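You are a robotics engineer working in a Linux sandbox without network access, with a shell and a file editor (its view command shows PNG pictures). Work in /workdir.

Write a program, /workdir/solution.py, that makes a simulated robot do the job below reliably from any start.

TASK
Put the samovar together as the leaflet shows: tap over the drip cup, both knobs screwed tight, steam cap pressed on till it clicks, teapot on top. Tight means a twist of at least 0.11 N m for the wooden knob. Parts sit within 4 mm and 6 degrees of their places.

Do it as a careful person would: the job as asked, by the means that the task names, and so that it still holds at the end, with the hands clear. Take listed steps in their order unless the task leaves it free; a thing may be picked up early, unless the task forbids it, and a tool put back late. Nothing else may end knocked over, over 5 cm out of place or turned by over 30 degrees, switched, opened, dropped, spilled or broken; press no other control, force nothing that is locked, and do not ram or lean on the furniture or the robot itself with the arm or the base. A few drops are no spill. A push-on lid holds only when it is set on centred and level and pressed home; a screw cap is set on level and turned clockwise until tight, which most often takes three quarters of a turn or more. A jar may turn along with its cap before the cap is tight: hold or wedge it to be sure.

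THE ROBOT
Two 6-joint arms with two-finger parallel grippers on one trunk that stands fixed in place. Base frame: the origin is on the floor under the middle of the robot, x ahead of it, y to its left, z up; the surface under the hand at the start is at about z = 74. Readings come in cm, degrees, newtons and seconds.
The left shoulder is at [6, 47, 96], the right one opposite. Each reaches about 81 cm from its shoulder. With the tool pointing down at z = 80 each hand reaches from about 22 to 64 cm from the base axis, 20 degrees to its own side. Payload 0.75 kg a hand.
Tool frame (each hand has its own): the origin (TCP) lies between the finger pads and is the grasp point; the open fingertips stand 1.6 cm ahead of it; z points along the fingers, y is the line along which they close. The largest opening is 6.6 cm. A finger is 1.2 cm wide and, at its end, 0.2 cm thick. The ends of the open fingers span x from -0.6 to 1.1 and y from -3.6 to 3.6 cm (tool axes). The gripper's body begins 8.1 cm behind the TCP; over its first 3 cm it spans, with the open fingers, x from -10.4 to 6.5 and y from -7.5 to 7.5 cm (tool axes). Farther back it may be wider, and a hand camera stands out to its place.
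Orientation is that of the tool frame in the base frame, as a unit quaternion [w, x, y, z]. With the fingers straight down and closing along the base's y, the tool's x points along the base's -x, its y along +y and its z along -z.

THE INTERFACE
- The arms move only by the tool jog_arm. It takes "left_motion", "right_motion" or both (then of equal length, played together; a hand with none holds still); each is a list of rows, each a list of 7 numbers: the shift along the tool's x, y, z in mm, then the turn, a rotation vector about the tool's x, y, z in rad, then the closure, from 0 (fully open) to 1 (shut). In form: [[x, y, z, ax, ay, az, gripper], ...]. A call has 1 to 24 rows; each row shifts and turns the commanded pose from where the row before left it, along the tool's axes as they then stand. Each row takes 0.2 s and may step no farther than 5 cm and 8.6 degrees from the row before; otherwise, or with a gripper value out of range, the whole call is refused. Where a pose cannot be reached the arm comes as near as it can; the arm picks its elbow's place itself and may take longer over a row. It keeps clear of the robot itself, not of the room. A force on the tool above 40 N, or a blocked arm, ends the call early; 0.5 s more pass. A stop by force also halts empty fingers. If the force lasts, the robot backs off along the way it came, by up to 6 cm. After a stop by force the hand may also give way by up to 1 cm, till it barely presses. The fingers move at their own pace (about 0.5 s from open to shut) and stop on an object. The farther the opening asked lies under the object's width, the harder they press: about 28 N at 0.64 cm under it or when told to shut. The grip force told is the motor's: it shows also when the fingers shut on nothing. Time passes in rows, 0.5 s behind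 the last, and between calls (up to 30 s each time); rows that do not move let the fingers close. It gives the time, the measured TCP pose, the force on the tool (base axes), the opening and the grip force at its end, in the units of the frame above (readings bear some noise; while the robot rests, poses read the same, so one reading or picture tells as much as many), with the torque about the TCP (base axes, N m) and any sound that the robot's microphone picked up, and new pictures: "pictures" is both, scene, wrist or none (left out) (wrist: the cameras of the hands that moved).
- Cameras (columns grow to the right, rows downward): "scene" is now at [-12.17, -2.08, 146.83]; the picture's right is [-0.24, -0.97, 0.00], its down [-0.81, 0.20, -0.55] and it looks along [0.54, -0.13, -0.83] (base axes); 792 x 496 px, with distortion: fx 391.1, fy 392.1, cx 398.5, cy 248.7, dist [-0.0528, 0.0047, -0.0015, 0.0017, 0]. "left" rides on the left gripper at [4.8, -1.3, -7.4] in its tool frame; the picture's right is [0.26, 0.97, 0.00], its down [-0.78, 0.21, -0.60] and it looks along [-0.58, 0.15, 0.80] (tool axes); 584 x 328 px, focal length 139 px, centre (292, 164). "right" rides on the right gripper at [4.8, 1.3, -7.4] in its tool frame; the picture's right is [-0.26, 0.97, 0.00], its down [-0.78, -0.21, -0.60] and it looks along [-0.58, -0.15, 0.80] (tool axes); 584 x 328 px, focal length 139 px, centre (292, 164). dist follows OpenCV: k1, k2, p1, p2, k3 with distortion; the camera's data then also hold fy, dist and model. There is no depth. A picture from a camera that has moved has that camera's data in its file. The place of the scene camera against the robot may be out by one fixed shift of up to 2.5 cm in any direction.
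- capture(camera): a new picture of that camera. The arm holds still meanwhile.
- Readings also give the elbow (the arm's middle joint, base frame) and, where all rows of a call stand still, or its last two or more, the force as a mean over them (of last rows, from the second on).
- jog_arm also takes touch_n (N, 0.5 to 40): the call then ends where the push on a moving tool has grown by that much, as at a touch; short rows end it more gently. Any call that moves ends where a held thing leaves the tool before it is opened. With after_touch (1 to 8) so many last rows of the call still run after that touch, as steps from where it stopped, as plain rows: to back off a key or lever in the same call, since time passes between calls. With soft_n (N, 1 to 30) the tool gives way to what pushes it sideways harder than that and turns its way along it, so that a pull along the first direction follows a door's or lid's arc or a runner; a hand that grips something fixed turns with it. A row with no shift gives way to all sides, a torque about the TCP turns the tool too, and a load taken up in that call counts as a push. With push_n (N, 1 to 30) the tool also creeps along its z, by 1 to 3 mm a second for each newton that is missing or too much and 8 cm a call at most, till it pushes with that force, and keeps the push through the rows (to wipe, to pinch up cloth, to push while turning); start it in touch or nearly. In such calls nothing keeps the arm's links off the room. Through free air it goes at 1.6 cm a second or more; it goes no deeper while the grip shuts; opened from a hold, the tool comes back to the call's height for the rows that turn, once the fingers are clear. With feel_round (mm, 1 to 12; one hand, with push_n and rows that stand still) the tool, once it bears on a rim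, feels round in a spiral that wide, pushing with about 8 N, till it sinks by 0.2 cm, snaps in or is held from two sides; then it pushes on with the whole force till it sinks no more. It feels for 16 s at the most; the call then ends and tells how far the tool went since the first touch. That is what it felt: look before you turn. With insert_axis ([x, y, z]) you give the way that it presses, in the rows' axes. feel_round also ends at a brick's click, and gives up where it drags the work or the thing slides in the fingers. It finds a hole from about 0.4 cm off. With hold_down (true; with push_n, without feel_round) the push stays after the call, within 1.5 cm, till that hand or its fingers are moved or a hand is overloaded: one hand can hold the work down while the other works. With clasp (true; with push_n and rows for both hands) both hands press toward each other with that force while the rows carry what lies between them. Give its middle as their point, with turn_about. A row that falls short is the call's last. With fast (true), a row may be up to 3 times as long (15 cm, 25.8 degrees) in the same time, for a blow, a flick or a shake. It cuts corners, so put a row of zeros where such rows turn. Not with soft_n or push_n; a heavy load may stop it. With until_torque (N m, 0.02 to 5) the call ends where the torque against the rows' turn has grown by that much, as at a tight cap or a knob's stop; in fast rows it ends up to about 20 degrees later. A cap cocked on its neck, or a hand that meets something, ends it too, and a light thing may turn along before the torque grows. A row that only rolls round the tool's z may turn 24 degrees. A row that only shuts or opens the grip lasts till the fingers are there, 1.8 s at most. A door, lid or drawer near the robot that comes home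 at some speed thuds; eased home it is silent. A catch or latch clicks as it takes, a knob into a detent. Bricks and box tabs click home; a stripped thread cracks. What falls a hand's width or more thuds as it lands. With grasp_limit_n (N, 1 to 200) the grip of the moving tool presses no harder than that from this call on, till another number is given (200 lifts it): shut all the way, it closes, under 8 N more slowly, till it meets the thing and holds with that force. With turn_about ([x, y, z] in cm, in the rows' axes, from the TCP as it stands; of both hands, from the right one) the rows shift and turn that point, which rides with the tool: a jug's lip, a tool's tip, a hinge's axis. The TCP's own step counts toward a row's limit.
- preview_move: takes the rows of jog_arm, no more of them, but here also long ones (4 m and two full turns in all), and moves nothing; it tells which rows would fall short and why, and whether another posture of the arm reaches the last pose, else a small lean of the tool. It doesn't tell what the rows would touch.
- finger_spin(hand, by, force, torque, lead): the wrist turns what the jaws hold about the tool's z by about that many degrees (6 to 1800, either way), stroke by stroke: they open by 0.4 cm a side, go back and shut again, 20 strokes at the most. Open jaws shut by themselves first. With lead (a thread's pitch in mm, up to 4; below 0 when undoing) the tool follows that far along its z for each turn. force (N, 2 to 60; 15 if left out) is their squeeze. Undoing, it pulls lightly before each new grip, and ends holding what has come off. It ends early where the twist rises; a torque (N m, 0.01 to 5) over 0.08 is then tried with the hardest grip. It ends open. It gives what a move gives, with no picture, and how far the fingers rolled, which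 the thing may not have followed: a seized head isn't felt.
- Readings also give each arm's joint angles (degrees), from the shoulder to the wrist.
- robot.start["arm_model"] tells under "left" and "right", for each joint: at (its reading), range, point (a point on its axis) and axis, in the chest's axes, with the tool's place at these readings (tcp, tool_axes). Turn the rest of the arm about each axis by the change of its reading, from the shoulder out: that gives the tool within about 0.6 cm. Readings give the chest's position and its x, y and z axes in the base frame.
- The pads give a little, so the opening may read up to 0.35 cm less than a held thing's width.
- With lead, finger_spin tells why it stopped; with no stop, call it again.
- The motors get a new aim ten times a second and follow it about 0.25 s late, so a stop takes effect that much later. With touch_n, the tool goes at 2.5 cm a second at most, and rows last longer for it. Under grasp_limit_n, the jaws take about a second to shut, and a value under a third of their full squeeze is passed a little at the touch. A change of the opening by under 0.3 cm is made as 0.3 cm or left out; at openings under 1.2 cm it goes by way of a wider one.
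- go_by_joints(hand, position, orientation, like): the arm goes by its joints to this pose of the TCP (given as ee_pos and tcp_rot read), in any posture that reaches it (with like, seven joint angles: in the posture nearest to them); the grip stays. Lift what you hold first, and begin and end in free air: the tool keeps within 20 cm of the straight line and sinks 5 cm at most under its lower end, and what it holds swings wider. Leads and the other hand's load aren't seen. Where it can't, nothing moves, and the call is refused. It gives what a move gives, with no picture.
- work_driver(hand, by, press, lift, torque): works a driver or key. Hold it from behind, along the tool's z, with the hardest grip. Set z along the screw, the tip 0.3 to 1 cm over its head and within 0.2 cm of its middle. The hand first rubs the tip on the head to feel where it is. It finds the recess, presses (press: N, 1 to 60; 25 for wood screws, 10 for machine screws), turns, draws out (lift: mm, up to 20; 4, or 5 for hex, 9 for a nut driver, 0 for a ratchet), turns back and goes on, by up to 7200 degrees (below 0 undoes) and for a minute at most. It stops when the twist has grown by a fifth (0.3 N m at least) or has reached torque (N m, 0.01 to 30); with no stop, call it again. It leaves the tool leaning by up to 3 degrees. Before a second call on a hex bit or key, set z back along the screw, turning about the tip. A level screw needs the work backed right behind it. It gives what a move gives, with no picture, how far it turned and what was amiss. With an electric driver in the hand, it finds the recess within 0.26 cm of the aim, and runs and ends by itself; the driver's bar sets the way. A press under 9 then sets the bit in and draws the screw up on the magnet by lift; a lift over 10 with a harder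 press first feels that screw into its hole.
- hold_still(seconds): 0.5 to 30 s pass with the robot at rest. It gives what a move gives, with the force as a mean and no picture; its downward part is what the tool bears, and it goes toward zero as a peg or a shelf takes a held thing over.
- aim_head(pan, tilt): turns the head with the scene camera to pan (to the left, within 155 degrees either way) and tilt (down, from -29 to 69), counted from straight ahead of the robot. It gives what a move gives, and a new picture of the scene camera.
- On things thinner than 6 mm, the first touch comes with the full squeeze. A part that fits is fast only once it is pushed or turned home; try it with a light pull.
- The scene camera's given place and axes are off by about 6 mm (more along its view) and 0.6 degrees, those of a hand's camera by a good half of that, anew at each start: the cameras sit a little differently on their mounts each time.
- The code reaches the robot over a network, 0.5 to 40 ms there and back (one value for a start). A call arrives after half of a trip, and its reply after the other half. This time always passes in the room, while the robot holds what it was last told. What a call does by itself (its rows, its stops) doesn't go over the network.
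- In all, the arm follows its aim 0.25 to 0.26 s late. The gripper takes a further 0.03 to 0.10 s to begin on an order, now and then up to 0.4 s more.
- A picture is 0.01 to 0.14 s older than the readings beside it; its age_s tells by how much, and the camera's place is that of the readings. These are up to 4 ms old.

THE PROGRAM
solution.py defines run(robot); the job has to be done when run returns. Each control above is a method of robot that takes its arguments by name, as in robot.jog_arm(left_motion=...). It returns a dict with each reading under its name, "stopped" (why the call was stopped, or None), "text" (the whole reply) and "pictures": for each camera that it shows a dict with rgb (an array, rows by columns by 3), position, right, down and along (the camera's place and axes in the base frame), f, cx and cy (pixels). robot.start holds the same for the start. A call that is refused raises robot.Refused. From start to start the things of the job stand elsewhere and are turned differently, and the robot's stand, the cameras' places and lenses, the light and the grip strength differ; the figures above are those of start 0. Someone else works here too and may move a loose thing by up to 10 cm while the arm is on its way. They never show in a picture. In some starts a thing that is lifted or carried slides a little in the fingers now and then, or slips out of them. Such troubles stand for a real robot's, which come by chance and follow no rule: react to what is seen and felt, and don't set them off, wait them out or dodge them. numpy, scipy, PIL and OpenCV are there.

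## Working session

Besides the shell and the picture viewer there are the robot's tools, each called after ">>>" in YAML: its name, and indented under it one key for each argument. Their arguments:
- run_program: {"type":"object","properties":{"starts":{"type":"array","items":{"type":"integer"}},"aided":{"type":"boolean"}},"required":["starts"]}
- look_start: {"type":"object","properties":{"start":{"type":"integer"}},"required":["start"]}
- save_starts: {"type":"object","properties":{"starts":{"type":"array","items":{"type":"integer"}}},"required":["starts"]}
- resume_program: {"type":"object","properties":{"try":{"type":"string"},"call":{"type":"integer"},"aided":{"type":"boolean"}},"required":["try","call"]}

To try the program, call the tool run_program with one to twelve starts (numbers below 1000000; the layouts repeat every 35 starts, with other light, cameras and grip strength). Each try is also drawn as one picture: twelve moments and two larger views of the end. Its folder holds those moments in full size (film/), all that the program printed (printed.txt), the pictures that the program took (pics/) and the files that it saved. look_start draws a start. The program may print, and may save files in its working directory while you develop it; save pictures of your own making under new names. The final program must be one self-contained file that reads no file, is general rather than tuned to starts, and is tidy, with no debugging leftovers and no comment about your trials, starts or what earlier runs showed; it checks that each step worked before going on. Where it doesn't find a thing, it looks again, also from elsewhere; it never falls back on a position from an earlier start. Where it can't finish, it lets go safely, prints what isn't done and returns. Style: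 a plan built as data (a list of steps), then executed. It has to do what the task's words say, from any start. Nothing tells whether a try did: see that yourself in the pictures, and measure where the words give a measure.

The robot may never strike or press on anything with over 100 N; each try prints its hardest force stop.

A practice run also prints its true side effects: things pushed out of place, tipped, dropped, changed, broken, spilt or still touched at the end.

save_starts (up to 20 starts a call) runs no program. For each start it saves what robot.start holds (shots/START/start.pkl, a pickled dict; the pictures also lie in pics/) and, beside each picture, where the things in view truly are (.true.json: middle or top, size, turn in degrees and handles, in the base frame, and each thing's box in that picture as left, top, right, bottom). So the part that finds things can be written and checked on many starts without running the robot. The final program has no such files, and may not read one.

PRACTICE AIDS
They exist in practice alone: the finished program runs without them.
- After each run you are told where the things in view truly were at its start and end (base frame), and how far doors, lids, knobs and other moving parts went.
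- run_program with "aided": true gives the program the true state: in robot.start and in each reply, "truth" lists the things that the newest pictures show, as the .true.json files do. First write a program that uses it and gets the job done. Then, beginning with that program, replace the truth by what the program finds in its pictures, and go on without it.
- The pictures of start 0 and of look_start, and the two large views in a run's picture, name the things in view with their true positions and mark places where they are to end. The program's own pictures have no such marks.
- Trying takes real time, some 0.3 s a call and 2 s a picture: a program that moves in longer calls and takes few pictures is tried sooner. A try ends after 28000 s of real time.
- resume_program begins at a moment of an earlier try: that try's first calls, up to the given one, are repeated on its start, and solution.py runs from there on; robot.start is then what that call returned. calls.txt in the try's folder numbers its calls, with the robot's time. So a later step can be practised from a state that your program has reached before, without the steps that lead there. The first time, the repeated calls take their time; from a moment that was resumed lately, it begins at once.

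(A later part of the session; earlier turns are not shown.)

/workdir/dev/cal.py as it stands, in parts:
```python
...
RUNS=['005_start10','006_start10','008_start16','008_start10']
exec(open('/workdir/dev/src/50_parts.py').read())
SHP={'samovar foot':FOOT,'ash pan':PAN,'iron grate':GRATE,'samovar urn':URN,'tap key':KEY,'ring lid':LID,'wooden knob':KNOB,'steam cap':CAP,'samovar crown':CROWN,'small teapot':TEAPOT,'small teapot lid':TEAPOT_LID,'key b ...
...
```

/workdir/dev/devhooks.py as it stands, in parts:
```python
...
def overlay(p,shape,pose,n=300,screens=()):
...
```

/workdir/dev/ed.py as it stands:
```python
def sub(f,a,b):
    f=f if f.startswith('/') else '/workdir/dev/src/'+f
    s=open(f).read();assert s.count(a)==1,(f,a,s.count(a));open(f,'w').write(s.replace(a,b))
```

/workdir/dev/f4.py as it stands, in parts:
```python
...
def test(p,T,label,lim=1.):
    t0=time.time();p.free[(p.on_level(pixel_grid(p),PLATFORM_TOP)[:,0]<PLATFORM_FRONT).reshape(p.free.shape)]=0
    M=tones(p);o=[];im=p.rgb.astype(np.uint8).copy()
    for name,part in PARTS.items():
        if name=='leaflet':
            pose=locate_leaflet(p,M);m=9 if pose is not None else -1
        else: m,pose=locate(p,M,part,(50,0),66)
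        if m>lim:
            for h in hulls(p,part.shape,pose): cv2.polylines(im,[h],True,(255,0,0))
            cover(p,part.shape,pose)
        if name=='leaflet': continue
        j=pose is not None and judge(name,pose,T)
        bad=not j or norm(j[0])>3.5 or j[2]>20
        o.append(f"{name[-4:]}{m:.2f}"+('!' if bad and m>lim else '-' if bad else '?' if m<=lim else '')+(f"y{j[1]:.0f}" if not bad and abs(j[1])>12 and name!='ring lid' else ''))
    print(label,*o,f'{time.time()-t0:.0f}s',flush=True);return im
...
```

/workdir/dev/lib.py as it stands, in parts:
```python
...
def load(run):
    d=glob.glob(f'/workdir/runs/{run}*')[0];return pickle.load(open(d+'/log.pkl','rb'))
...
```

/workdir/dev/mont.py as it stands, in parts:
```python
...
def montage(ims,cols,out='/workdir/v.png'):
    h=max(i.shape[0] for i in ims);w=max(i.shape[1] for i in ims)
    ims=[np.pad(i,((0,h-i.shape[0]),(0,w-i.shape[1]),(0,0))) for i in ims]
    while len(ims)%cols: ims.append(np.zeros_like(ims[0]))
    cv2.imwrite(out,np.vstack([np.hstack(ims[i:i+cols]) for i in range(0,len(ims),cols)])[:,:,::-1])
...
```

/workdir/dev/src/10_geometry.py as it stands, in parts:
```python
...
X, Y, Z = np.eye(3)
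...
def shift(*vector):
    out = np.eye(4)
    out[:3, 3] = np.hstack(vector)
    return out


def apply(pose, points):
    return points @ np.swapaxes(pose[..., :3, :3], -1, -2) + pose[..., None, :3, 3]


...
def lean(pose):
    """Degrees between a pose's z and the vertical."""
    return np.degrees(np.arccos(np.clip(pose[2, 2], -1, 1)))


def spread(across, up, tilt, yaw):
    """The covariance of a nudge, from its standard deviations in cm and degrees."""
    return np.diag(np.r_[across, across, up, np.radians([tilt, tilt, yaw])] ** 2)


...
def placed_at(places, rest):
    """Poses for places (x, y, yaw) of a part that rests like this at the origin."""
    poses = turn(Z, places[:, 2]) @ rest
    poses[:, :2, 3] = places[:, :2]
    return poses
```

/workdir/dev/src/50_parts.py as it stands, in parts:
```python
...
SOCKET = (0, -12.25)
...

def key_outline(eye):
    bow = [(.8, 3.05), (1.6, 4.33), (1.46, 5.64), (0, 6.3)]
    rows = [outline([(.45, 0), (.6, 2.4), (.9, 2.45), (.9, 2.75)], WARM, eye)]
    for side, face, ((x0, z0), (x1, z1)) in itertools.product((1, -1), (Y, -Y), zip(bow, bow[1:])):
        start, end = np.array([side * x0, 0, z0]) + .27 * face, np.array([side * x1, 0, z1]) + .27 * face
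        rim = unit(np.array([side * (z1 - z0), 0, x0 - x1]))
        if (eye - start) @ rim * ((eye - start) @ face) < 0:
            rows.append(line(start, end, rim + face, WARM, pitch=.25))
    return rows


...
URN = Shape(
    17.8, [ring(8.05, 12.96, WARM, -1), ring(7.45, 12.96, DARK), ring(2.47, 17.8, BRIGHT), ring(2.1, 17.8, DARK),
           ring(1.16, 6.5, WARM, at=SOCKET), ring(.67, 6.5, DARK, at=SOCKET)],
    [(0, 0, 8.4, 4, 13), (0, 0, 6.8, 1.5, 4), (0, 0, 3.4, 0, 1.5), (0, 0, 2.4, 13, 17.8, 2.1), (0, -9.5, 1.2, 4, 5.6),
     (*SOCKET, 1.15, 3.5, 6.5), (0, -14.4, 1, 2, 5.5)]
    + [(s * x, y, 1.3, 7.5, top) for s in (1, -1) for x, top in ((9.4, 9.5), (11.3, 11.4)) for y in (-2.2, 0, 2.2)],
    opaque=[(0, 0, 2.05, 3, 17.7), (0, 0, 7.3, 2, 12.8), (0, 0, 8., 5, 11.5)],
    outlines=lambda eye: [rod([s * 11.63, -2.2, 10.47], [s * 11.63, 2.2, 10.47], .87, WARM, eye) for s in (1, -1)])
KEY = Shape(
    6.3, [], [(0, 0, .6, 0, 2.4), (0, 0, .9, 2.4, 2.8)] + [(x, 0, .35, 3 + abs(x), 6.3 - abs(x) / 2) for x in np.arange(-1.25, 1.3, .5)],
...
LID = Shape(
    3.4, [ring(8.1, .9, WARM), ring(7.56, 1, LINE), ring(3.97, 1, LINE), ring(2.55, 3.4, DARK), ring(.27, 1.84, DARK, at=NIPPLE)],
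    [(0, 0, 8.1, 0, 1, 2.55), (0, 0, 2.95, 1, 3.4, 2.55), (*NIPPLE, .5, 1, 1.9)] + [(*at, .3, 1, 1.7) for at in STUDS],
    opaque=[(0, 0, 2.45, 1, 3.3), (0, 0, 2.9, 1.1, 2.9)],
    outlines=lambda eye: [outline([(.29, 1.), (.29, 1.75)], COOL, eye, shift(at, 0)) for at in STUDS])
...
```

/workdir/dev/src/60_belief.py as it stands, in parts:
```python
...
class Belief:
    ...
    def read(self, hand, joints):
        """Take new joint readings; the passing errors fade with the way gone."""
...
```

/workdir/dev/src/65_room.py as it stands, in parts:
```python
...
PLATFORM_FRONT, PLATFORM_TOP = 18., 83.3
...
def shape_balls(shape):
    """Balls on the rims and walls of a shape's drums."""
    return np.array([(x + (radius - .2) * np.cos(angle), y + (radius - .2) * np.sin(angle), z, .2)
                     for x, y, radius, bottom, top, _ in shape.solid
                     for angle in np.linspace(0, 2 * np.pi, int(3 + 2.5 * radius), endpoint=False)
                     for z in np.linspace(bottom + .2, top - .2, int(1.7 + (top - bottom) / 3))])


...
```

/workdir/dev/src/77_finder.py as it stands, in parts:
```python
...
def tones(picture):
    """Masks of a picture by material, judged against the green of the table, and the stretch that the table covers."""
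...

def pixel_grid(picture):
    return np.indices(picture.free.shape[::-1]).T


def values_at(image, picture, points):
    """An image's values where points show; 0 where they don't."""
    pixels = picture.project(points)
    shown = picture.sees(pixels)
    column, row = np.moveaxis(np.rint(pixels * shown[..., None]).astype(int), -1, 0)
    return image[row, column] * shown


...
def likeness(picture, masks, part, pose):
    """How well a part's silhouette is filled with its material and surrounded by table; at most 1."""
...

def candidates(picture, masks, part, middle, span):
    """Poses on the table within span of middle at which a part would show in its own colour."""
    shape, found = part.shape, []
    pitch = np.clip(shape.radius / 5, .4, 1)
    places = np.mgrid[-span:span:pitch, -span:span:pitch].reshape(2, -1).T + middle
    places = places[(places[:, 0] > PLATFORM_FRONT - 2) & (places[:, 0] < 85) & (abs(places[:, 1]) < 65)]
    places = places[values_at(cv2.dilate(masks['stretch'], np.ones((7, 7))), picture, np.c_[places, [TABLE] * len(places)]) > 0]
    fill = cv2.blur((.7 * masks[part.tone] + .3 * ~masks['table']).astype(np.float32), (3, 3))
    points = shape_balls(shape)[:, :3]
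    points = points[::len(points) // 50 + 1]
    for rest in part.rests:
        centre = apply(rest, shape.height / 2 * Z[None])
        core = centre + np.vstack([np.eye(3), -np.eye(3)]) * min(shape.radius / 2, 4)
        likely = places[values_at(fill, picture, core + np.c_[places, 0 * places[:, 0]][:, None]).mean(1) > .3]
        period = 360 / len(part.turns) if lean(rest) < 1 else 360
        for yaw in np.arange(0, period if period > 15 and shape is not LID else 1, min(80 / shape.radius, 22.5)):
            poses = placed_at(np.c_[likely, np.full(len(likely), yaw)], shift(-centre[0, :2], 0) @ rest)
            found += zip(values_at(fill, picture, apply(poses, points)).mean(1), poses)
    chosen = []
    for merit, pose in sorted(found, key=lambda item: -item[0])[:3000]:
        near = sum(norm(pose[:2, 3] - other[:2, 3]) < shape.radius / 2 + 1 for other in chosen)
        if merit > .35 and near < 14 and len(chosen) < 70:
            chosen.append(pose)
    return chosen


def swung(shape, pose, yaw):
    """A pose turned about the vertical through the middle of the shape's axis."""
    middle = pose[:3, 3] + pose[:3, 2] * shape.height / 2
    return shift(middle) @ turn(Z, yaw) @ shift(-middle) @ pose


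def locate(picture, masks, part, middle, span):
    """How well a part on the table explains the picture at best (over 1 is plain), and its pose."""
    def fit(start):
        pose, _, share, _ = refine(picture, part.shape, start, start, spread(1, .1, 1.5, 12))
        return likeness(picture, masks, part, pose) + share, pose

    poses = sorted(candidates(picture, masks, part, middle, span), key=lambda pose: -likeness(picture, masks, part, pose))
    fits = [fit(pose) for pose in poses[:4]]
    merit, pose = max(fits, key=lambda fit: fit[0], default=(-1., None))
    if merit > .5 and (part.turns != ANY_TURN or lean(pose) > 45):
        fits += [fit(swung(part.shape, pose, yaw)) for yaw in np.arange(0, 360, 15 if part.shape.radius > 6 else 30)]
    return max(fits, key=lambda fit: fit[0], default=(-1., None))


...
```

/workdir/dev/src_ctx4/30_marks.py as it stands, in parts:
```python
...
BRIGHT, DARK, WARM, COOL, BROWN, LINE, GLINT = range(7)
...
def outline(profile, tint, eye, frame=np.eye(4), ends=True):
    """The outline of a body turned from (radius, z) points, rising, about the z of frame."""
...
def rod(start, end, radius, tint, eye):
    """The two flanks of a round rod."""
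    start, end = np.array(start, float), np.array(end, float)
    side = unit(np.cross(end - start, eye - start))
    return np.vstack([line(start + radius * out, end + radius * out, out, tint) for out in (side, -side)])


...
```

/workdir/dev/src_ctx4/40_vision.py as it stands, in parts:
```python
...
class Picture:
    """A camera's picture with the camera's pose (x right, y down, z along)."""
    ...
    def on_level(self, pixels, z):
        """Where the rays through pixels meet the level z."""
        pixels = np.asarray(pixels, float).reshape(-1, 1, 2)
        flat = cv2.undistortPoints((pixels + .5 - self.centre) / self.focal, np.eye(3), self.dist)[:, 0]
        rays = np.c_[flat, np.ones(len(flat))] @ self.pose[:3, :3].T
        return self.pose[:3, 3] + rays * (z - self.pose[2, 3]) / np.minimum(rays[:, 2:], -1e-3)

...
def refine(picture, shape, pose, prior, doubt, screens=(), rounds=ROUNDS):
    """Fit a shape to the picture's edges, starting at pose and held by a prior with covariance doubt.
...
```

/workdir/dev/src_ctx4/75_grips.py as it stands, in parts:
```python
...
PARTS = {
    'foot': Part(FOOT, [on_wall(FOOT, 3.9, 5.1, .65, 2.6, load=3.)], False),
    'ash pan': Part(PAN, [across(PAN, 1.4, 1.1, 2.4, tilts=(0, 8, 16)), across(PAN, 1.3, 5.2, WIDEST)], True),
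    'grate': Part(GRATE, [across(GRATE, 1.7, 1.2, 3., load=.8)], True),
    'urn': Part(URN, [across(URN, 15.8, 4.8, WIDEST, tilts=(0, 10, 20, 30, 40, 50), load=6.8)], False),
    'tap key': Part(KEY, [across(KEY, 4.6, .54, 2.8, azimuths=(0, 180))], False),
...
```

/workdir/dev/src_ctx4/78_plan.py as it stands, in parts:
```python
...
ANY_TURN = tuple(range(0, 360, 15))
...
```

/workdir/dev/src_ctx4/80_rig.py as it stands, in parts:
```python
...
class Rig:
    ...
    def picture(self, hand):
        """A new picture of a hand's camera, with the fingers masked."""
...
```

View /workdir/v.png

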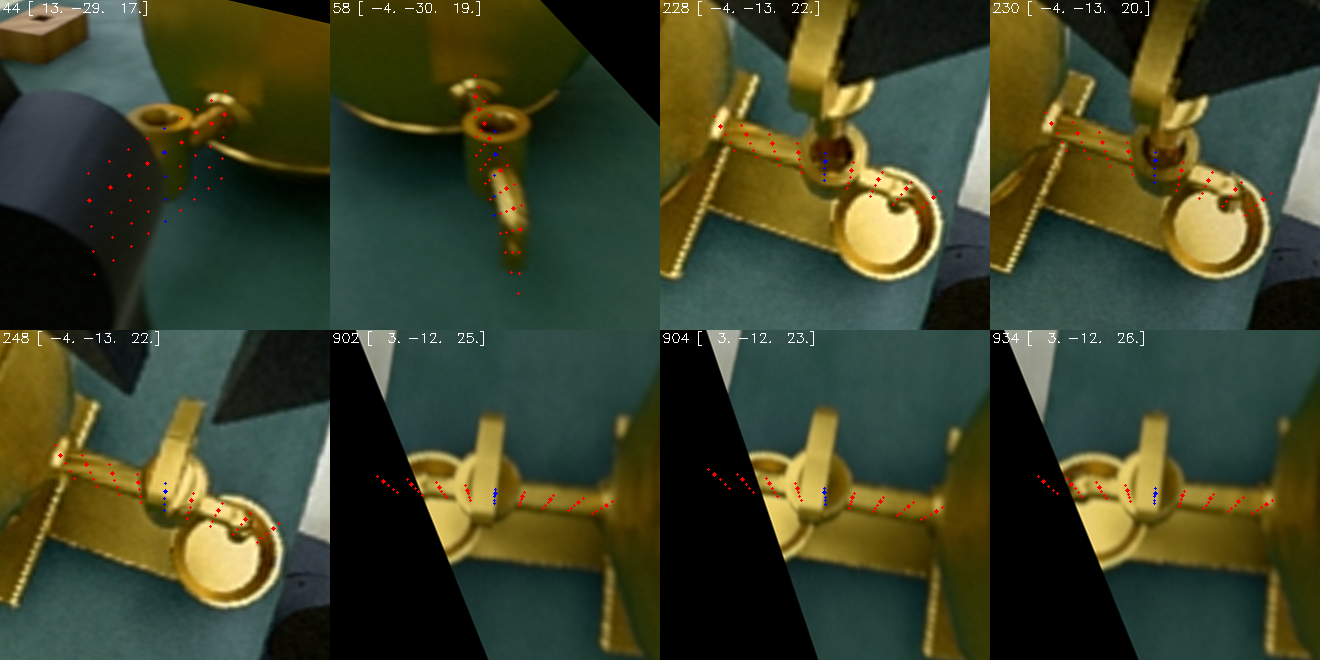

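```bash
cd /workdir/dev; python3 - <<'EOF'
from ed import sub
sub('50_parts.py',"""    outlines=lambda eye: [rod([s * 11.63, -2.2, 10.47], [s * 11.63, 2.2, 10.47], .87, WARM, eye) for s in (1, -1)])
""","""    outlines=urn_outline)
""")
sub('50_parts.py',"def key_outline(eye):",'''def urn_outline(eye):
    handles = [rod([s * 11.63, -2.2, 10.47], [s * 11.63, 2.2, 10.47], .87, WARM, eye) for s in (1, -1)]
    pipes = [rod([0, y0, z0], [0, y1, z1], .5, WARM, eye) for y0, z0, y1, z1 in ((-8.6, 5, -10.8, 5), (-15.1, 4, -15.2, 2.4))]
    return handles + pipes + [outline([(1.08, 3.7), (1.14, 6.3)], WARM, eye, shift(SOCKET, 0), ends=False)]


def key_outline(eye):''')
sub('50_parts.py',"(0, 0, 2.4, 13, 17.8, 2.1), (0, -9.5, 1.2, 4, 5.6),","(0, 0, 2.4, 13, 17.8, 2.1), (0, -9.5, 1.2, 4.4, 5.6),")
sub('50_parts.py',"(0, -14.4, 1, 2, 5.5)]","(0, -14, .7, 4.2, 5.5), (0, -15.1, .6, 2.2, 5)]")
f='77_finder.py'
s=open('src/'+f).read()
a=s.index('def candidates(');b=s.index('def swung')
s=s[:a]+'''def candidates(picture, masks, part, rest, middle, span):
    """Poses on the table within span of middle at which a part would show in its own colour."""
    shape, centre = part.shape, apply(rest, part.shape.height / 2 * Z[None])
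    pitch = np.clip(shape.radius / 5, .4, 1)
    places = np.mgrid[-span:span:pitch, -span:span:pitch, :1].reshape(3, -1).T + [*middle, 0]
    places = places[(places[:, 0] > PLATFORM_FRONT - 2) & (places[:, 0] < 85) & (abs(places[:, 1]) < 65)]
    fill = cv2.blur(((.7 * masks[part.tone] + .3 * ~masks['table']) * masks['stretch']).astype(np.float32), (3, 3))
    core = centre + np.vstack([np.eye(3), -np.eye(3)]) * min(shape.radius / 2, 4)
    places = places[values_at(fill, picture, core + places[:, None]).mean(1) > .3]
    period = 360 / len(part.turns) if lean(rest) < 1 else 360
    yaws = np.arange(0, period if period > 15 and shape is not LID else 1, min(80 / shape.radius, 22.5))
    poses = np.concatenate([placed_at(places + yaw * Z, shift(-centre[0, :2], 0) @ rest) for yaw in yaws])
    points = shape_balls(shape)[:, :3]
    merits = values_at(fill, picture, apply(poses, points[::len(points) // 50 + 1])).mean(1)
    chosen = []
    while len(chosen) < 60 and merits.max(initial=0) > .35:
        near = np.flatnonzero(norm(poses[:, :2, 3] - poses[merits.argmax(), :2, 3], axis=1) < shape.radius + 1)
        chosen += list(poses[near[np.argsort(-merits[near])[:30:3]]])
        merits[near] = 0
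    return sorted(chosen, key=lambda pose: -likeness(picture, masks, part, pose))


'''+s[b:]
open('src/'+f,'w').write(s)
sub(f,"""    poses = sorted(candidates(picture, masks, part, middle, span), key=lambda pose: -likeness(picture, masks, part, pose))
    fits = [fit(pose) for pose in poses[:4]]
    merit, pose = max(fits, key=lambda fit: fit[0], default=(-1., None))
    if merit > .5 and (part.turns != ANY_TURN or lean(pose) > 45):
        fits += [fit(swung(part.shape, pose, yaw)) for yaw in np.arange(0, 360, 15 if part.shape.radius > 6 else 30)]
    return max(fits, key=lambda fit: fit[0], default=(-1., None))
""","""    best = []
    for rest in part.rests:
        fits = [(-1., None)] + [fit(pose) for pose in candidates(picture, masks, part, rest, middle, span)[:4]]
        merit, pose = max(fits, key=lambda fit: fit[0])
        if merit > .5 and (part.turns != ANY_TURN or lean(pose) > 45):
            fits += [fit(swung(part.shape, pose, yaw)) for yaw in np.arange(0, 360, 15 if part.shape.radius > 6 else 30)]
        best += fits
    return max(best, key=lambda fit: fit[0])
""")
sub('../f4.py',"p.free[(p.on_level(pixel_grid(p),PLATFORM_TOP)[:,0]<PLATFORM_FRONT).reshape(p.free.shape)]=0","hide_platform(p)")
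sub(f,"""def pixel_grid(picture):
    return np.indices(picture.free.shape[::-1]).T
""","""def hide_platform(picture):
    pixels = np.indices(picture.free.shape[::-1]).T
    picture.free[picture.on_level(pixels, PLATFORM_TOP)[:, 0].reshape(picture.free.shape) < PLATFORM_FRONT - .5] = 0
""")
EOF
python3 f4.py
```

```text
35 urn1.41 foot1.64  lid1.56 apot1.28 rown1.66 lock1.75 rate1.39  lid1.51  pan1.39  key1.52 knob1.55 knob1.58  cap1.35 5s
40 urn1.25 foot1.71  lid1.63 apot1.18 rown1.81 lock1.71 rate1.69  lid1.68  pan1.39  key1.70 knob1.63 knob1.61  cap1.63 5s
43 urn1.38 foot1.66  lid1.46 apot1.17 rown1.73 lock1.74 rate1.55  lid1.65  pan1.30  key1.62 knob1.61 knob1.63  cap1.49 5s
49 urn1.40 foot1.69  lid1.55 apot1.31 rown1.77 lock1.72 rate1.66  lid0.53?  pan1.36  key1.65 knob1.64 knob1.66  cap1.46 4s
53 urn1.33y-176 foot1.64  lid1.66 apot1.25 rown1.69 lock1.71 rate1.45  lid1.51  pan1.39  key1.33! knob1.47 knob1.45  cap1.59 5s
54 urn1.40 foot1.66  lid1.55 apot1.33 rown1.67 lock1.73 rate1.58  lid1.63  pan1.42  key1.50 knob1.53 knob1.54  cap1.50 4s
59 urn1.36 foot1.71  lid1.56 apot1.30 rown1.72 lock1.75 rate-1.00-  lid1.59  pan1.39  key1.48 knob1.51 knob-1.00-  cap1.30 4s
64 urn1.28 foot1.68  lid1.54 apot1.20 rown1.72 lock1.60 rate1.75  lid1.20  pan1.22  key1.62 knob1.65 knob1.70  cap1.49 4s
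66 urn1.46 foot1.60  lid1.52 apot1.28 rown1.76 lock1.73 rate1.65  lid1.63  pan1.23  key1.55 knob1.62 knob1.58  cap1.56 4s
67 urn1.46 foot1.71  lid1.57 apot1.32 rown1.69 lock1.73 rate1.67  lid1.59  pan1.37  key1.62 knob1.49 knob1.57  cap1.43 4s
```

```bash
cd /workdir/dev; python3 - <<'EOF'
exec(open('f4.py').read().split("if __name__")[0])
ims=[]
for n in (53,40,64,35):
    L,V=load(f'022_start{n}');r=L[2][2];p=Picture(r['pictures']['scene']);hide_platform(p);M=tones(p);part=PARTS['urn']
    m,pose=locate(p,M,part,(50,0),66)
    for y in (0,180):
        g=swung(URN,pose,y);g,_,sh,k=refine(p,URN,g,g,spread(1,.1,1.5,12));print(n,y,round(likeness(p,M,part,g),3),round(sh,3),k,round(k*(sh-.4),1));ims.append(overlay(p,URN,g,330))
montage(ims,4)
EOF
```

```text
53 0 0.705 0.626 250 56.5
53 180 0.746 0.591 346 66.2
40 0 0.635 0.62 295 64.8
40 180 0.604 0.487 345 30.0
64 0 0.677 0.599 276 54.9
64 180 0.669 0.427 347 9.5
35 0 0.77 0.645 269 65.8
35 180 0.731 0.481 346 27.9
```

View /workdir/v.png

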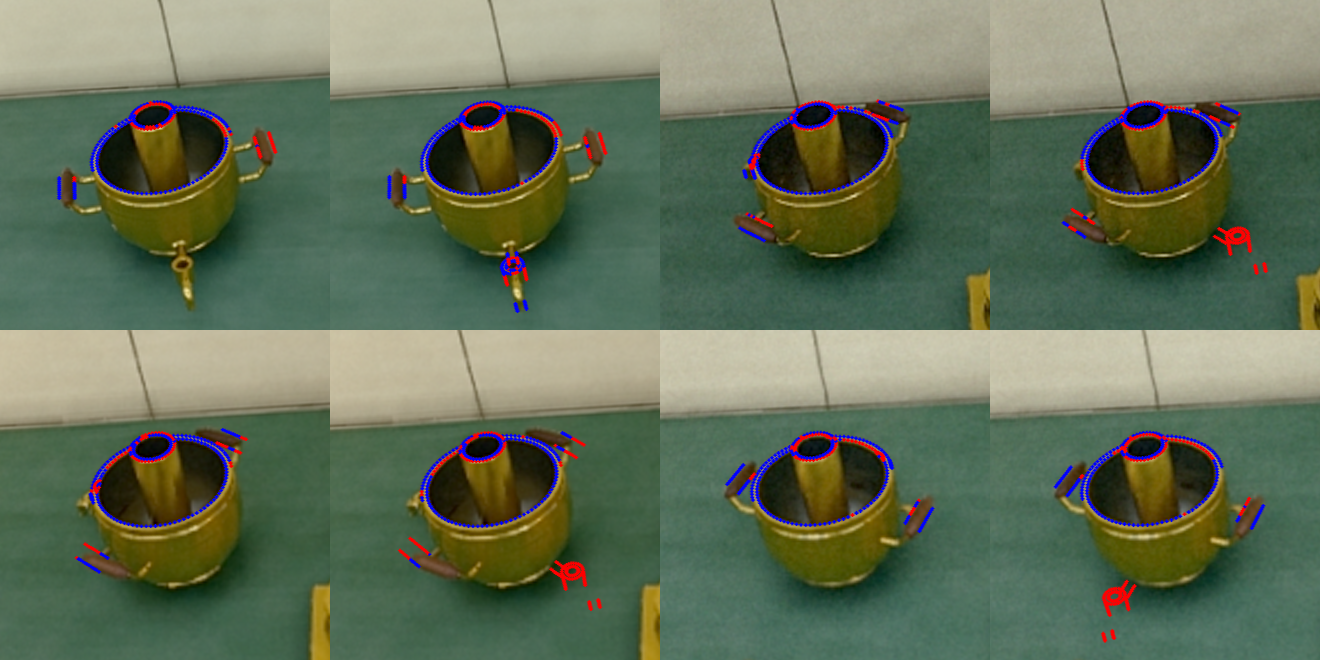

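```bash
cd /workdir/dev; ls; wc -l src/*.py
```

```text
a1.py
a2.py
a3.py
a4.py
a5.py
a6.py
a7.py
aided.py
base0.py
build.sh
c1.py
c2.py
c3.py
c4.py
c5.py
cal.py
calls.py
dbg.py
devhooks.py
e1.py
e2.py
e3.py
e4.py
e5.py
e6.py
e7.py
e8.py
e9.py
ed.py
err.pkl
f1.py
f2.py
f3.py
f4.py
f5.py
k1.py
k2.py
k3.py
kn.py
lib.py
m1.py
m2.py
m3.py
m4.py
m5.py
m6.py
mont.py
paper.py
pnp.py
pp.sh
s1.py
show.sh
src
src_ctx4
t1.py
t2.py
t3.py
t4.py
t5.py
tabc.py
views.py
wrist.pkl
    9 src/00_head.py
   70 src/10_geometry.py
   68 src/20_kinematics.py
   73 src/30_marks.py
  158 src/40_vision.py
  115 src/50_parts.py
   38 src/55_hand.py
  122 src/60_belief.py
   69 src/65_room.py
  151 src/70_arm.py
   46 src/75_grips.py
  116 src/77_finder.py
   21 src/78_plan.py
   81 src/80_rig.py
  267 src/85_planner.py
  174 src/90_hands.py
   77 src/95_job.py
 1655 total
```

```bash
cd /workdir/dev; cat src/00_head.py src/10_geometry.py src/20_kinematics.py src/30_marks.py
```

```text
import itertools
from collections import namedtuple

import cv2
import numpy as np
from numpy.linalg import inv, norm
from scipy.spatial.transform import Rotation


# ---------------------------------------------------------------- geometry
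# Lengths are in cm. A pose is a 4 x 4 matrix; most helpers also take stacks of them.

X, Y, Z = np.eye(3)


def turn(axis, degrees):
    """The pose that turns about an axis through the origin."""
    degrees = np.asarray(degrees, float)
    vectors = np.radians(degrees).reshape(-1, 1) * axis
    out = np.tile(np.eye(4), (len(vectors), 1, 1))
    out[:, :3, :3] = Rotation.from_rotvec(vectors).as_matrix()
    return out.reshape(degrees.shape + (4, 4))


def shift(*vector):
    out = np.eye(4)
    out[:3, 3] = np.hstack(vector)
    return out


def apply(pose, points):
    return points @ np.swapaxes(pose[..., :3, :3], -1, -2) + pose[..., None, :3, 3]


def nudge(pose, step):
    """Shift a pose by step[:3] and turn it about its origin by step[3:] (rad), in base axes."""
    out = pose.copy()
    out[:3, :3] = Rotation.from_rotvec(step[3:]).as_matrix() @ pose[:3, :3]
    out[:3, 3] += step[:3]
    return out


def between(start, end):
    """The step that nudges start to end."""
    spin = Rotation.from_matrix(end[:3, :3] @ start[:3, :3].T).as_rotvec()
    return np.r_[end[:3, 3] - start[:3, 3], spin]


def unit(vectors):
    return vectors / np.maximum(norm(vectors, axis=-1, keepdims=True), 1e-9)


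def wrap(degrees):
    return (degrees + 180) % 360 - 180


def heading(vector):
    return np.degrees(np.arctan2(vector[..., 1], vector[..., 0]))


def lean(pose):
    """Degrees between a pose's z and the vertical."""
    return np.degrees(np.arccos(np.clip(pose[2, 2], -1, 1)))


def spread(across, up, tilt, yaw):
    """The covariance of a nudge, from its standard deviations in cm and degrees."""
    return np.diag(np.r_[across, across, up, np.radians([tilt, tilt, yaw])] ** 2)


def raised(poses, height):
    return shift(0, 0, height) @ poses


def placed_at(places, rest):
    """Poses for places (x, y, yaw) of a part that rests like this at the origin."""
    poses = turn(Z, places[:, 2]) @ rest
    poses[:, :2, 3] = places[:, :2]
    return poses
# ---------------------------------------------------------------- kinematics
# Joint angles are in degrees, counted alike for both arms.

HANDS = ('left', 'right')
SHOULDERS = {'left': np.array([6, 47, 96.]), 'right': np.array([6, -47, 96.])}
READING_SIGNS = {'left': np.array([-1, 1, 1, -1, 1, -1]), 'right': np.ones(6)}
JOINT_AXES = np.array([Z, Y, Y, Z, Y, Z])
UPPER_ARM, FOREARM, HAND_LENGTH = np.array([5.955, 0, 30]), 30, 19.97
LINKS = [shift(0, 0, 0), shift(0, 0, 0), shift(UPPER_ARM), shift(0, 0, FOREARM), shift(0, 0, 0), shift(0, 0, 0)]
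LOWEST, HIGHEST = np.array([-100, -70, 22, -100, 12, -165]), np.array([100, 71.5, 165, 100, 122, 165])
JOINT_SWEEP = np.array([.9, .9, .7, .3, .35, .15])  # cm of the hand for a degree
DOWN = np.diag([-1., 1, -1, 1])


def chain(hand, joints):
    """The frames of the six joints and of the tool."""
    frames = [shift(SHOULDERS[hand])]
    for k, (link, axis) in enumerate(zip(LINKS, JOINT_AXES)):
        frames.append(frames[-1] @ link @ turn(axis, joints[..., k]))
    return frames[1:] + [frames[-1] @ shift(0, 0, HAND_LENGTH)]


def jacobian(frames):
    """The tool's nudge for one degree of each joint."""
    axes = np.array([frame[:3, :3] @ axis for frame, axis in zip(frames, JOINT_AXES)])
    levers = frames[-1][:3, 3] - np.array([frame[:3, 3] for frame in frames[:6]])
    return np.radians(np.hstack([np.cross(axes, levers), axes]).T)


def solve(hand, tools):
    """Joint angles for tool poses, elbow up; a pose out of reach gets a straight arm."""
    wrist = tools[..., :3, 3] - HAND_LENGTH * tools[..., :3, 2] - SHOULDERS[hand]
    upper, crook = norm(UPPER_ARM), np.arctan2(UPPER_ARM[0], UPPER_ARM[2])
    bend = np.arccos(np.clip(((wrist ** 2).sum(-1) - upper ** 2 - FOREARM ** 2) / (2 * upper * FOREARM), -1, 1))
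    pitch = (np.arctan2(norm(wrist[..., :2], axis=-1), wrist[..., 2]) - crook
             - np.arctan2(FOREARM * np.sin(bend), upper + FOREARM * np.cos(bend)))
    waist, shoulder, elbow = heading(wrist), np.degrees(pitch), np.degrees(bend + crook)
    rest = turn(Y, -shoulder - elbow) @ turn(Z, -waist) @ tools
    return np.stack([waist, shoulder, elbow, heading(rest[..., :2, 2]), np.degrees(np.arccos(np.clip(rest[..., 2, 2], -1, 1))),
                     heading(rest[..., 2, :2] * [-1, 1])], -1)


def torques(hand, joints, load):
    """What the arm's weight and a load (N) at the tool put on each joint, in N m."""
    frames = chain(hand, joints)
    weights = [(2, 8.85), (3, 7.65), (6, 2.45 + load)]
    return np.stack([sum(weight * np.cross(frames[at][..., :3, 3] - frames[k][..., :3, 3], frames[k][..., :3, :3] @ axis)[..., 2]
                         for at, weight in weights if at > k) for k, axis in enumerate(JOINT_AXES)], -1) / 100


def leeway(joints):
    """Degrees to the nearest limit of the working range."""
    return np.minimum(joints - LOWEST, HIGHEST - joints).min(-1)


def read_pose(reply, hand):
    pose = shift(reply[hand + '_ee_pos'])
    pose[:3, :3] = Rotation.from_quat(np.roll(reply[hand + '_tcp_rot'], -1)).as_matrix()
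    return pose


def read_joints(reply, hand):
    """The joint readings, made finer by the tool's pose, which is told with more digits."""
    joints = np.delete(reply[hand + '_joint angles'], 2) * READING_SIGNS[hand]
    frames, weights = chain(hand, joints), np.array([200, 200, 200, 1500, 1500, 1500])
    slopes = jacobian(frames) * weights[:, None]
    miss = between(frames[-1], read_pose(reply, hand)) * weights
    return joints + np.linalg.solve(slopes.T @ slopes + 900 * np.eye(6), slopes.T @ miss)
# ---------------------------------------------------------------- marks
# A mark is a run of points on a part's edge. Each row holds a point, the edge's direction, the way
# outward across it, the side from which it shows, and the tint in which the inside exceeds the outside.

BRIGHT, DARK, WARM, COOL, BROWN, LINE, GLINT = range(7)
TINTS = np.array([[.4, .4, .2], [-.2, -.6, -.2], [.9, -.4, -.5], [-.9, .4, .5], [.5, -1, 0], [.4, .4, .2], [-.3, -.3, -.4]])


def mark(points, along, outward, facing, tint):
    columns = [np.broadcast_to(column, points.shape) for column in (points, along, outward, facing)]
    return np.hstack(columns + [np.full((len(points), 1), tint)])


def ring(radius, z, tint, side=0, at=(0, 0)):
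    """A level circle, seen all round (side 0) or only on its near (1) or far (-1) side."""
    angles = np.linspace(0, 2 * np.pi, int(16 + 10 * radius), endpoint=False)
    out = np.c_[np.cos(angles), np.sin(angles), 0 * angles]
    return mark(out * radius + [*at, z], np.cross(Z, out), out, side * out if side else Z, tint)


def line(start, end, outward, tint, facing=(0, 0, 0), pitch=.4):
    start, end = np.array(start, float), np.array(end, float)
    count = int(np.ceil(norm(end - start) / pitch)) + 1
    points = np.linspace(start, end, count + 2)[1:-1]
    return mark(points, unit(end - start), np.array(outward, float), np.array(facing, float), tint)


def outline(profile, tint, eye, frame=np.eye(4), ends=True):
    """The outline of a body turned from (radius, z) points, rising, about the z of frame."""
    eye = apply(inv(frame), eye[None])[0]
    rows, faces = [np.zeros((0, 13))], [(0, -1)]
    for (r0, z0), (r1, z1) in zip(profile, profile[1:]):
        flare = (r1 - r0) / (z1 - z0)
        faces.append((1, -flare))
        cosine = (r0 + flare * (eye[2] - z0)) / max(np.hypot(*eye[:2]), 1e-6)
        if abs(cosine) < .97:
            for angle in np.arctan2(eye[1], eye[0]) + np.array([1, -1]) * np.arccos(cosine):
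                out = np.array([np.cos(angle), np.sin(angle), 0])
                rows.append(line(out * r0 + Z * z0, out * r1 + Z * z1, out - flare * Z, tint, pitch=.2 + r0 / 12))
    faces.append((0, 1))
    for (radius, z), below, above in list(zip(profile, faces, faces[1:]))[slice(None) if ends else slice(1, -1)]:
        if below[0] * above[1] > below[1] * above[0]:
            edge = ring(radius, z, tint)
            normals = [unit(edge[:, 6:9] * out + Z * up) for out, up in (below, above)]
            shown = [((eye - edge[:, :3]) * normal).sum(1) > 0 for normal in normals]
            edge[:, 6:9], edge[:, 9:12] = normals[0] + normals[1], 0
            rows.append(edge[shown[0] != shown[1]])
    rows = np.vstack(rows)
    rows[:, :12] = (rows[:, :12].reshape(-1, 3) @ frame[:3, :3].T).reshape(-1, 12)
    rows[:, :3] += frame[:3, 3]
    return rows


def rod(start, end, radius, tint, eye):
    """The two flanks of a round rod."""
    start, end = np.array(start, float), np.array(end, float)
    side = unit(np.cross(end - start, eye - start))
    return np.vstack([line(start + radius * out, end + radius * out, out, tint) for out in (side, -side)])


def hidden(points, eye, drums):
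    """Which points lie behind or in upright drums (x, y, radius, bottom, top) as seen from eye."""
    out = np.zeros(len(points), bool)
    ray = eye - points
    rise = np.where(abs(ray[:, 2]) < 1e-6, 1e-6, ray[:, 2])
    flat = np.maximum((ray[:, :2] ** 2).sum(1), 1e-9)
    for x, y, radius, bottom, top in drums:
        cuts = (np.array([[bottom], [top]]) - points[:, 2]) / rise
        first, last = np.maximum(cuts.min(0), 0), np.minimum(cuts.max(0), 1)
        offset = points[:, :2] - (x, y)
        nearest = np.clip(-(offset * ray[:, :2]).sum(1) / flat, first, np.maximum(first, last))
        out |= (first < last) & (norm(offset + nearest[:, None] * ray[:, :2], axis=1) < radius)
    return out
```

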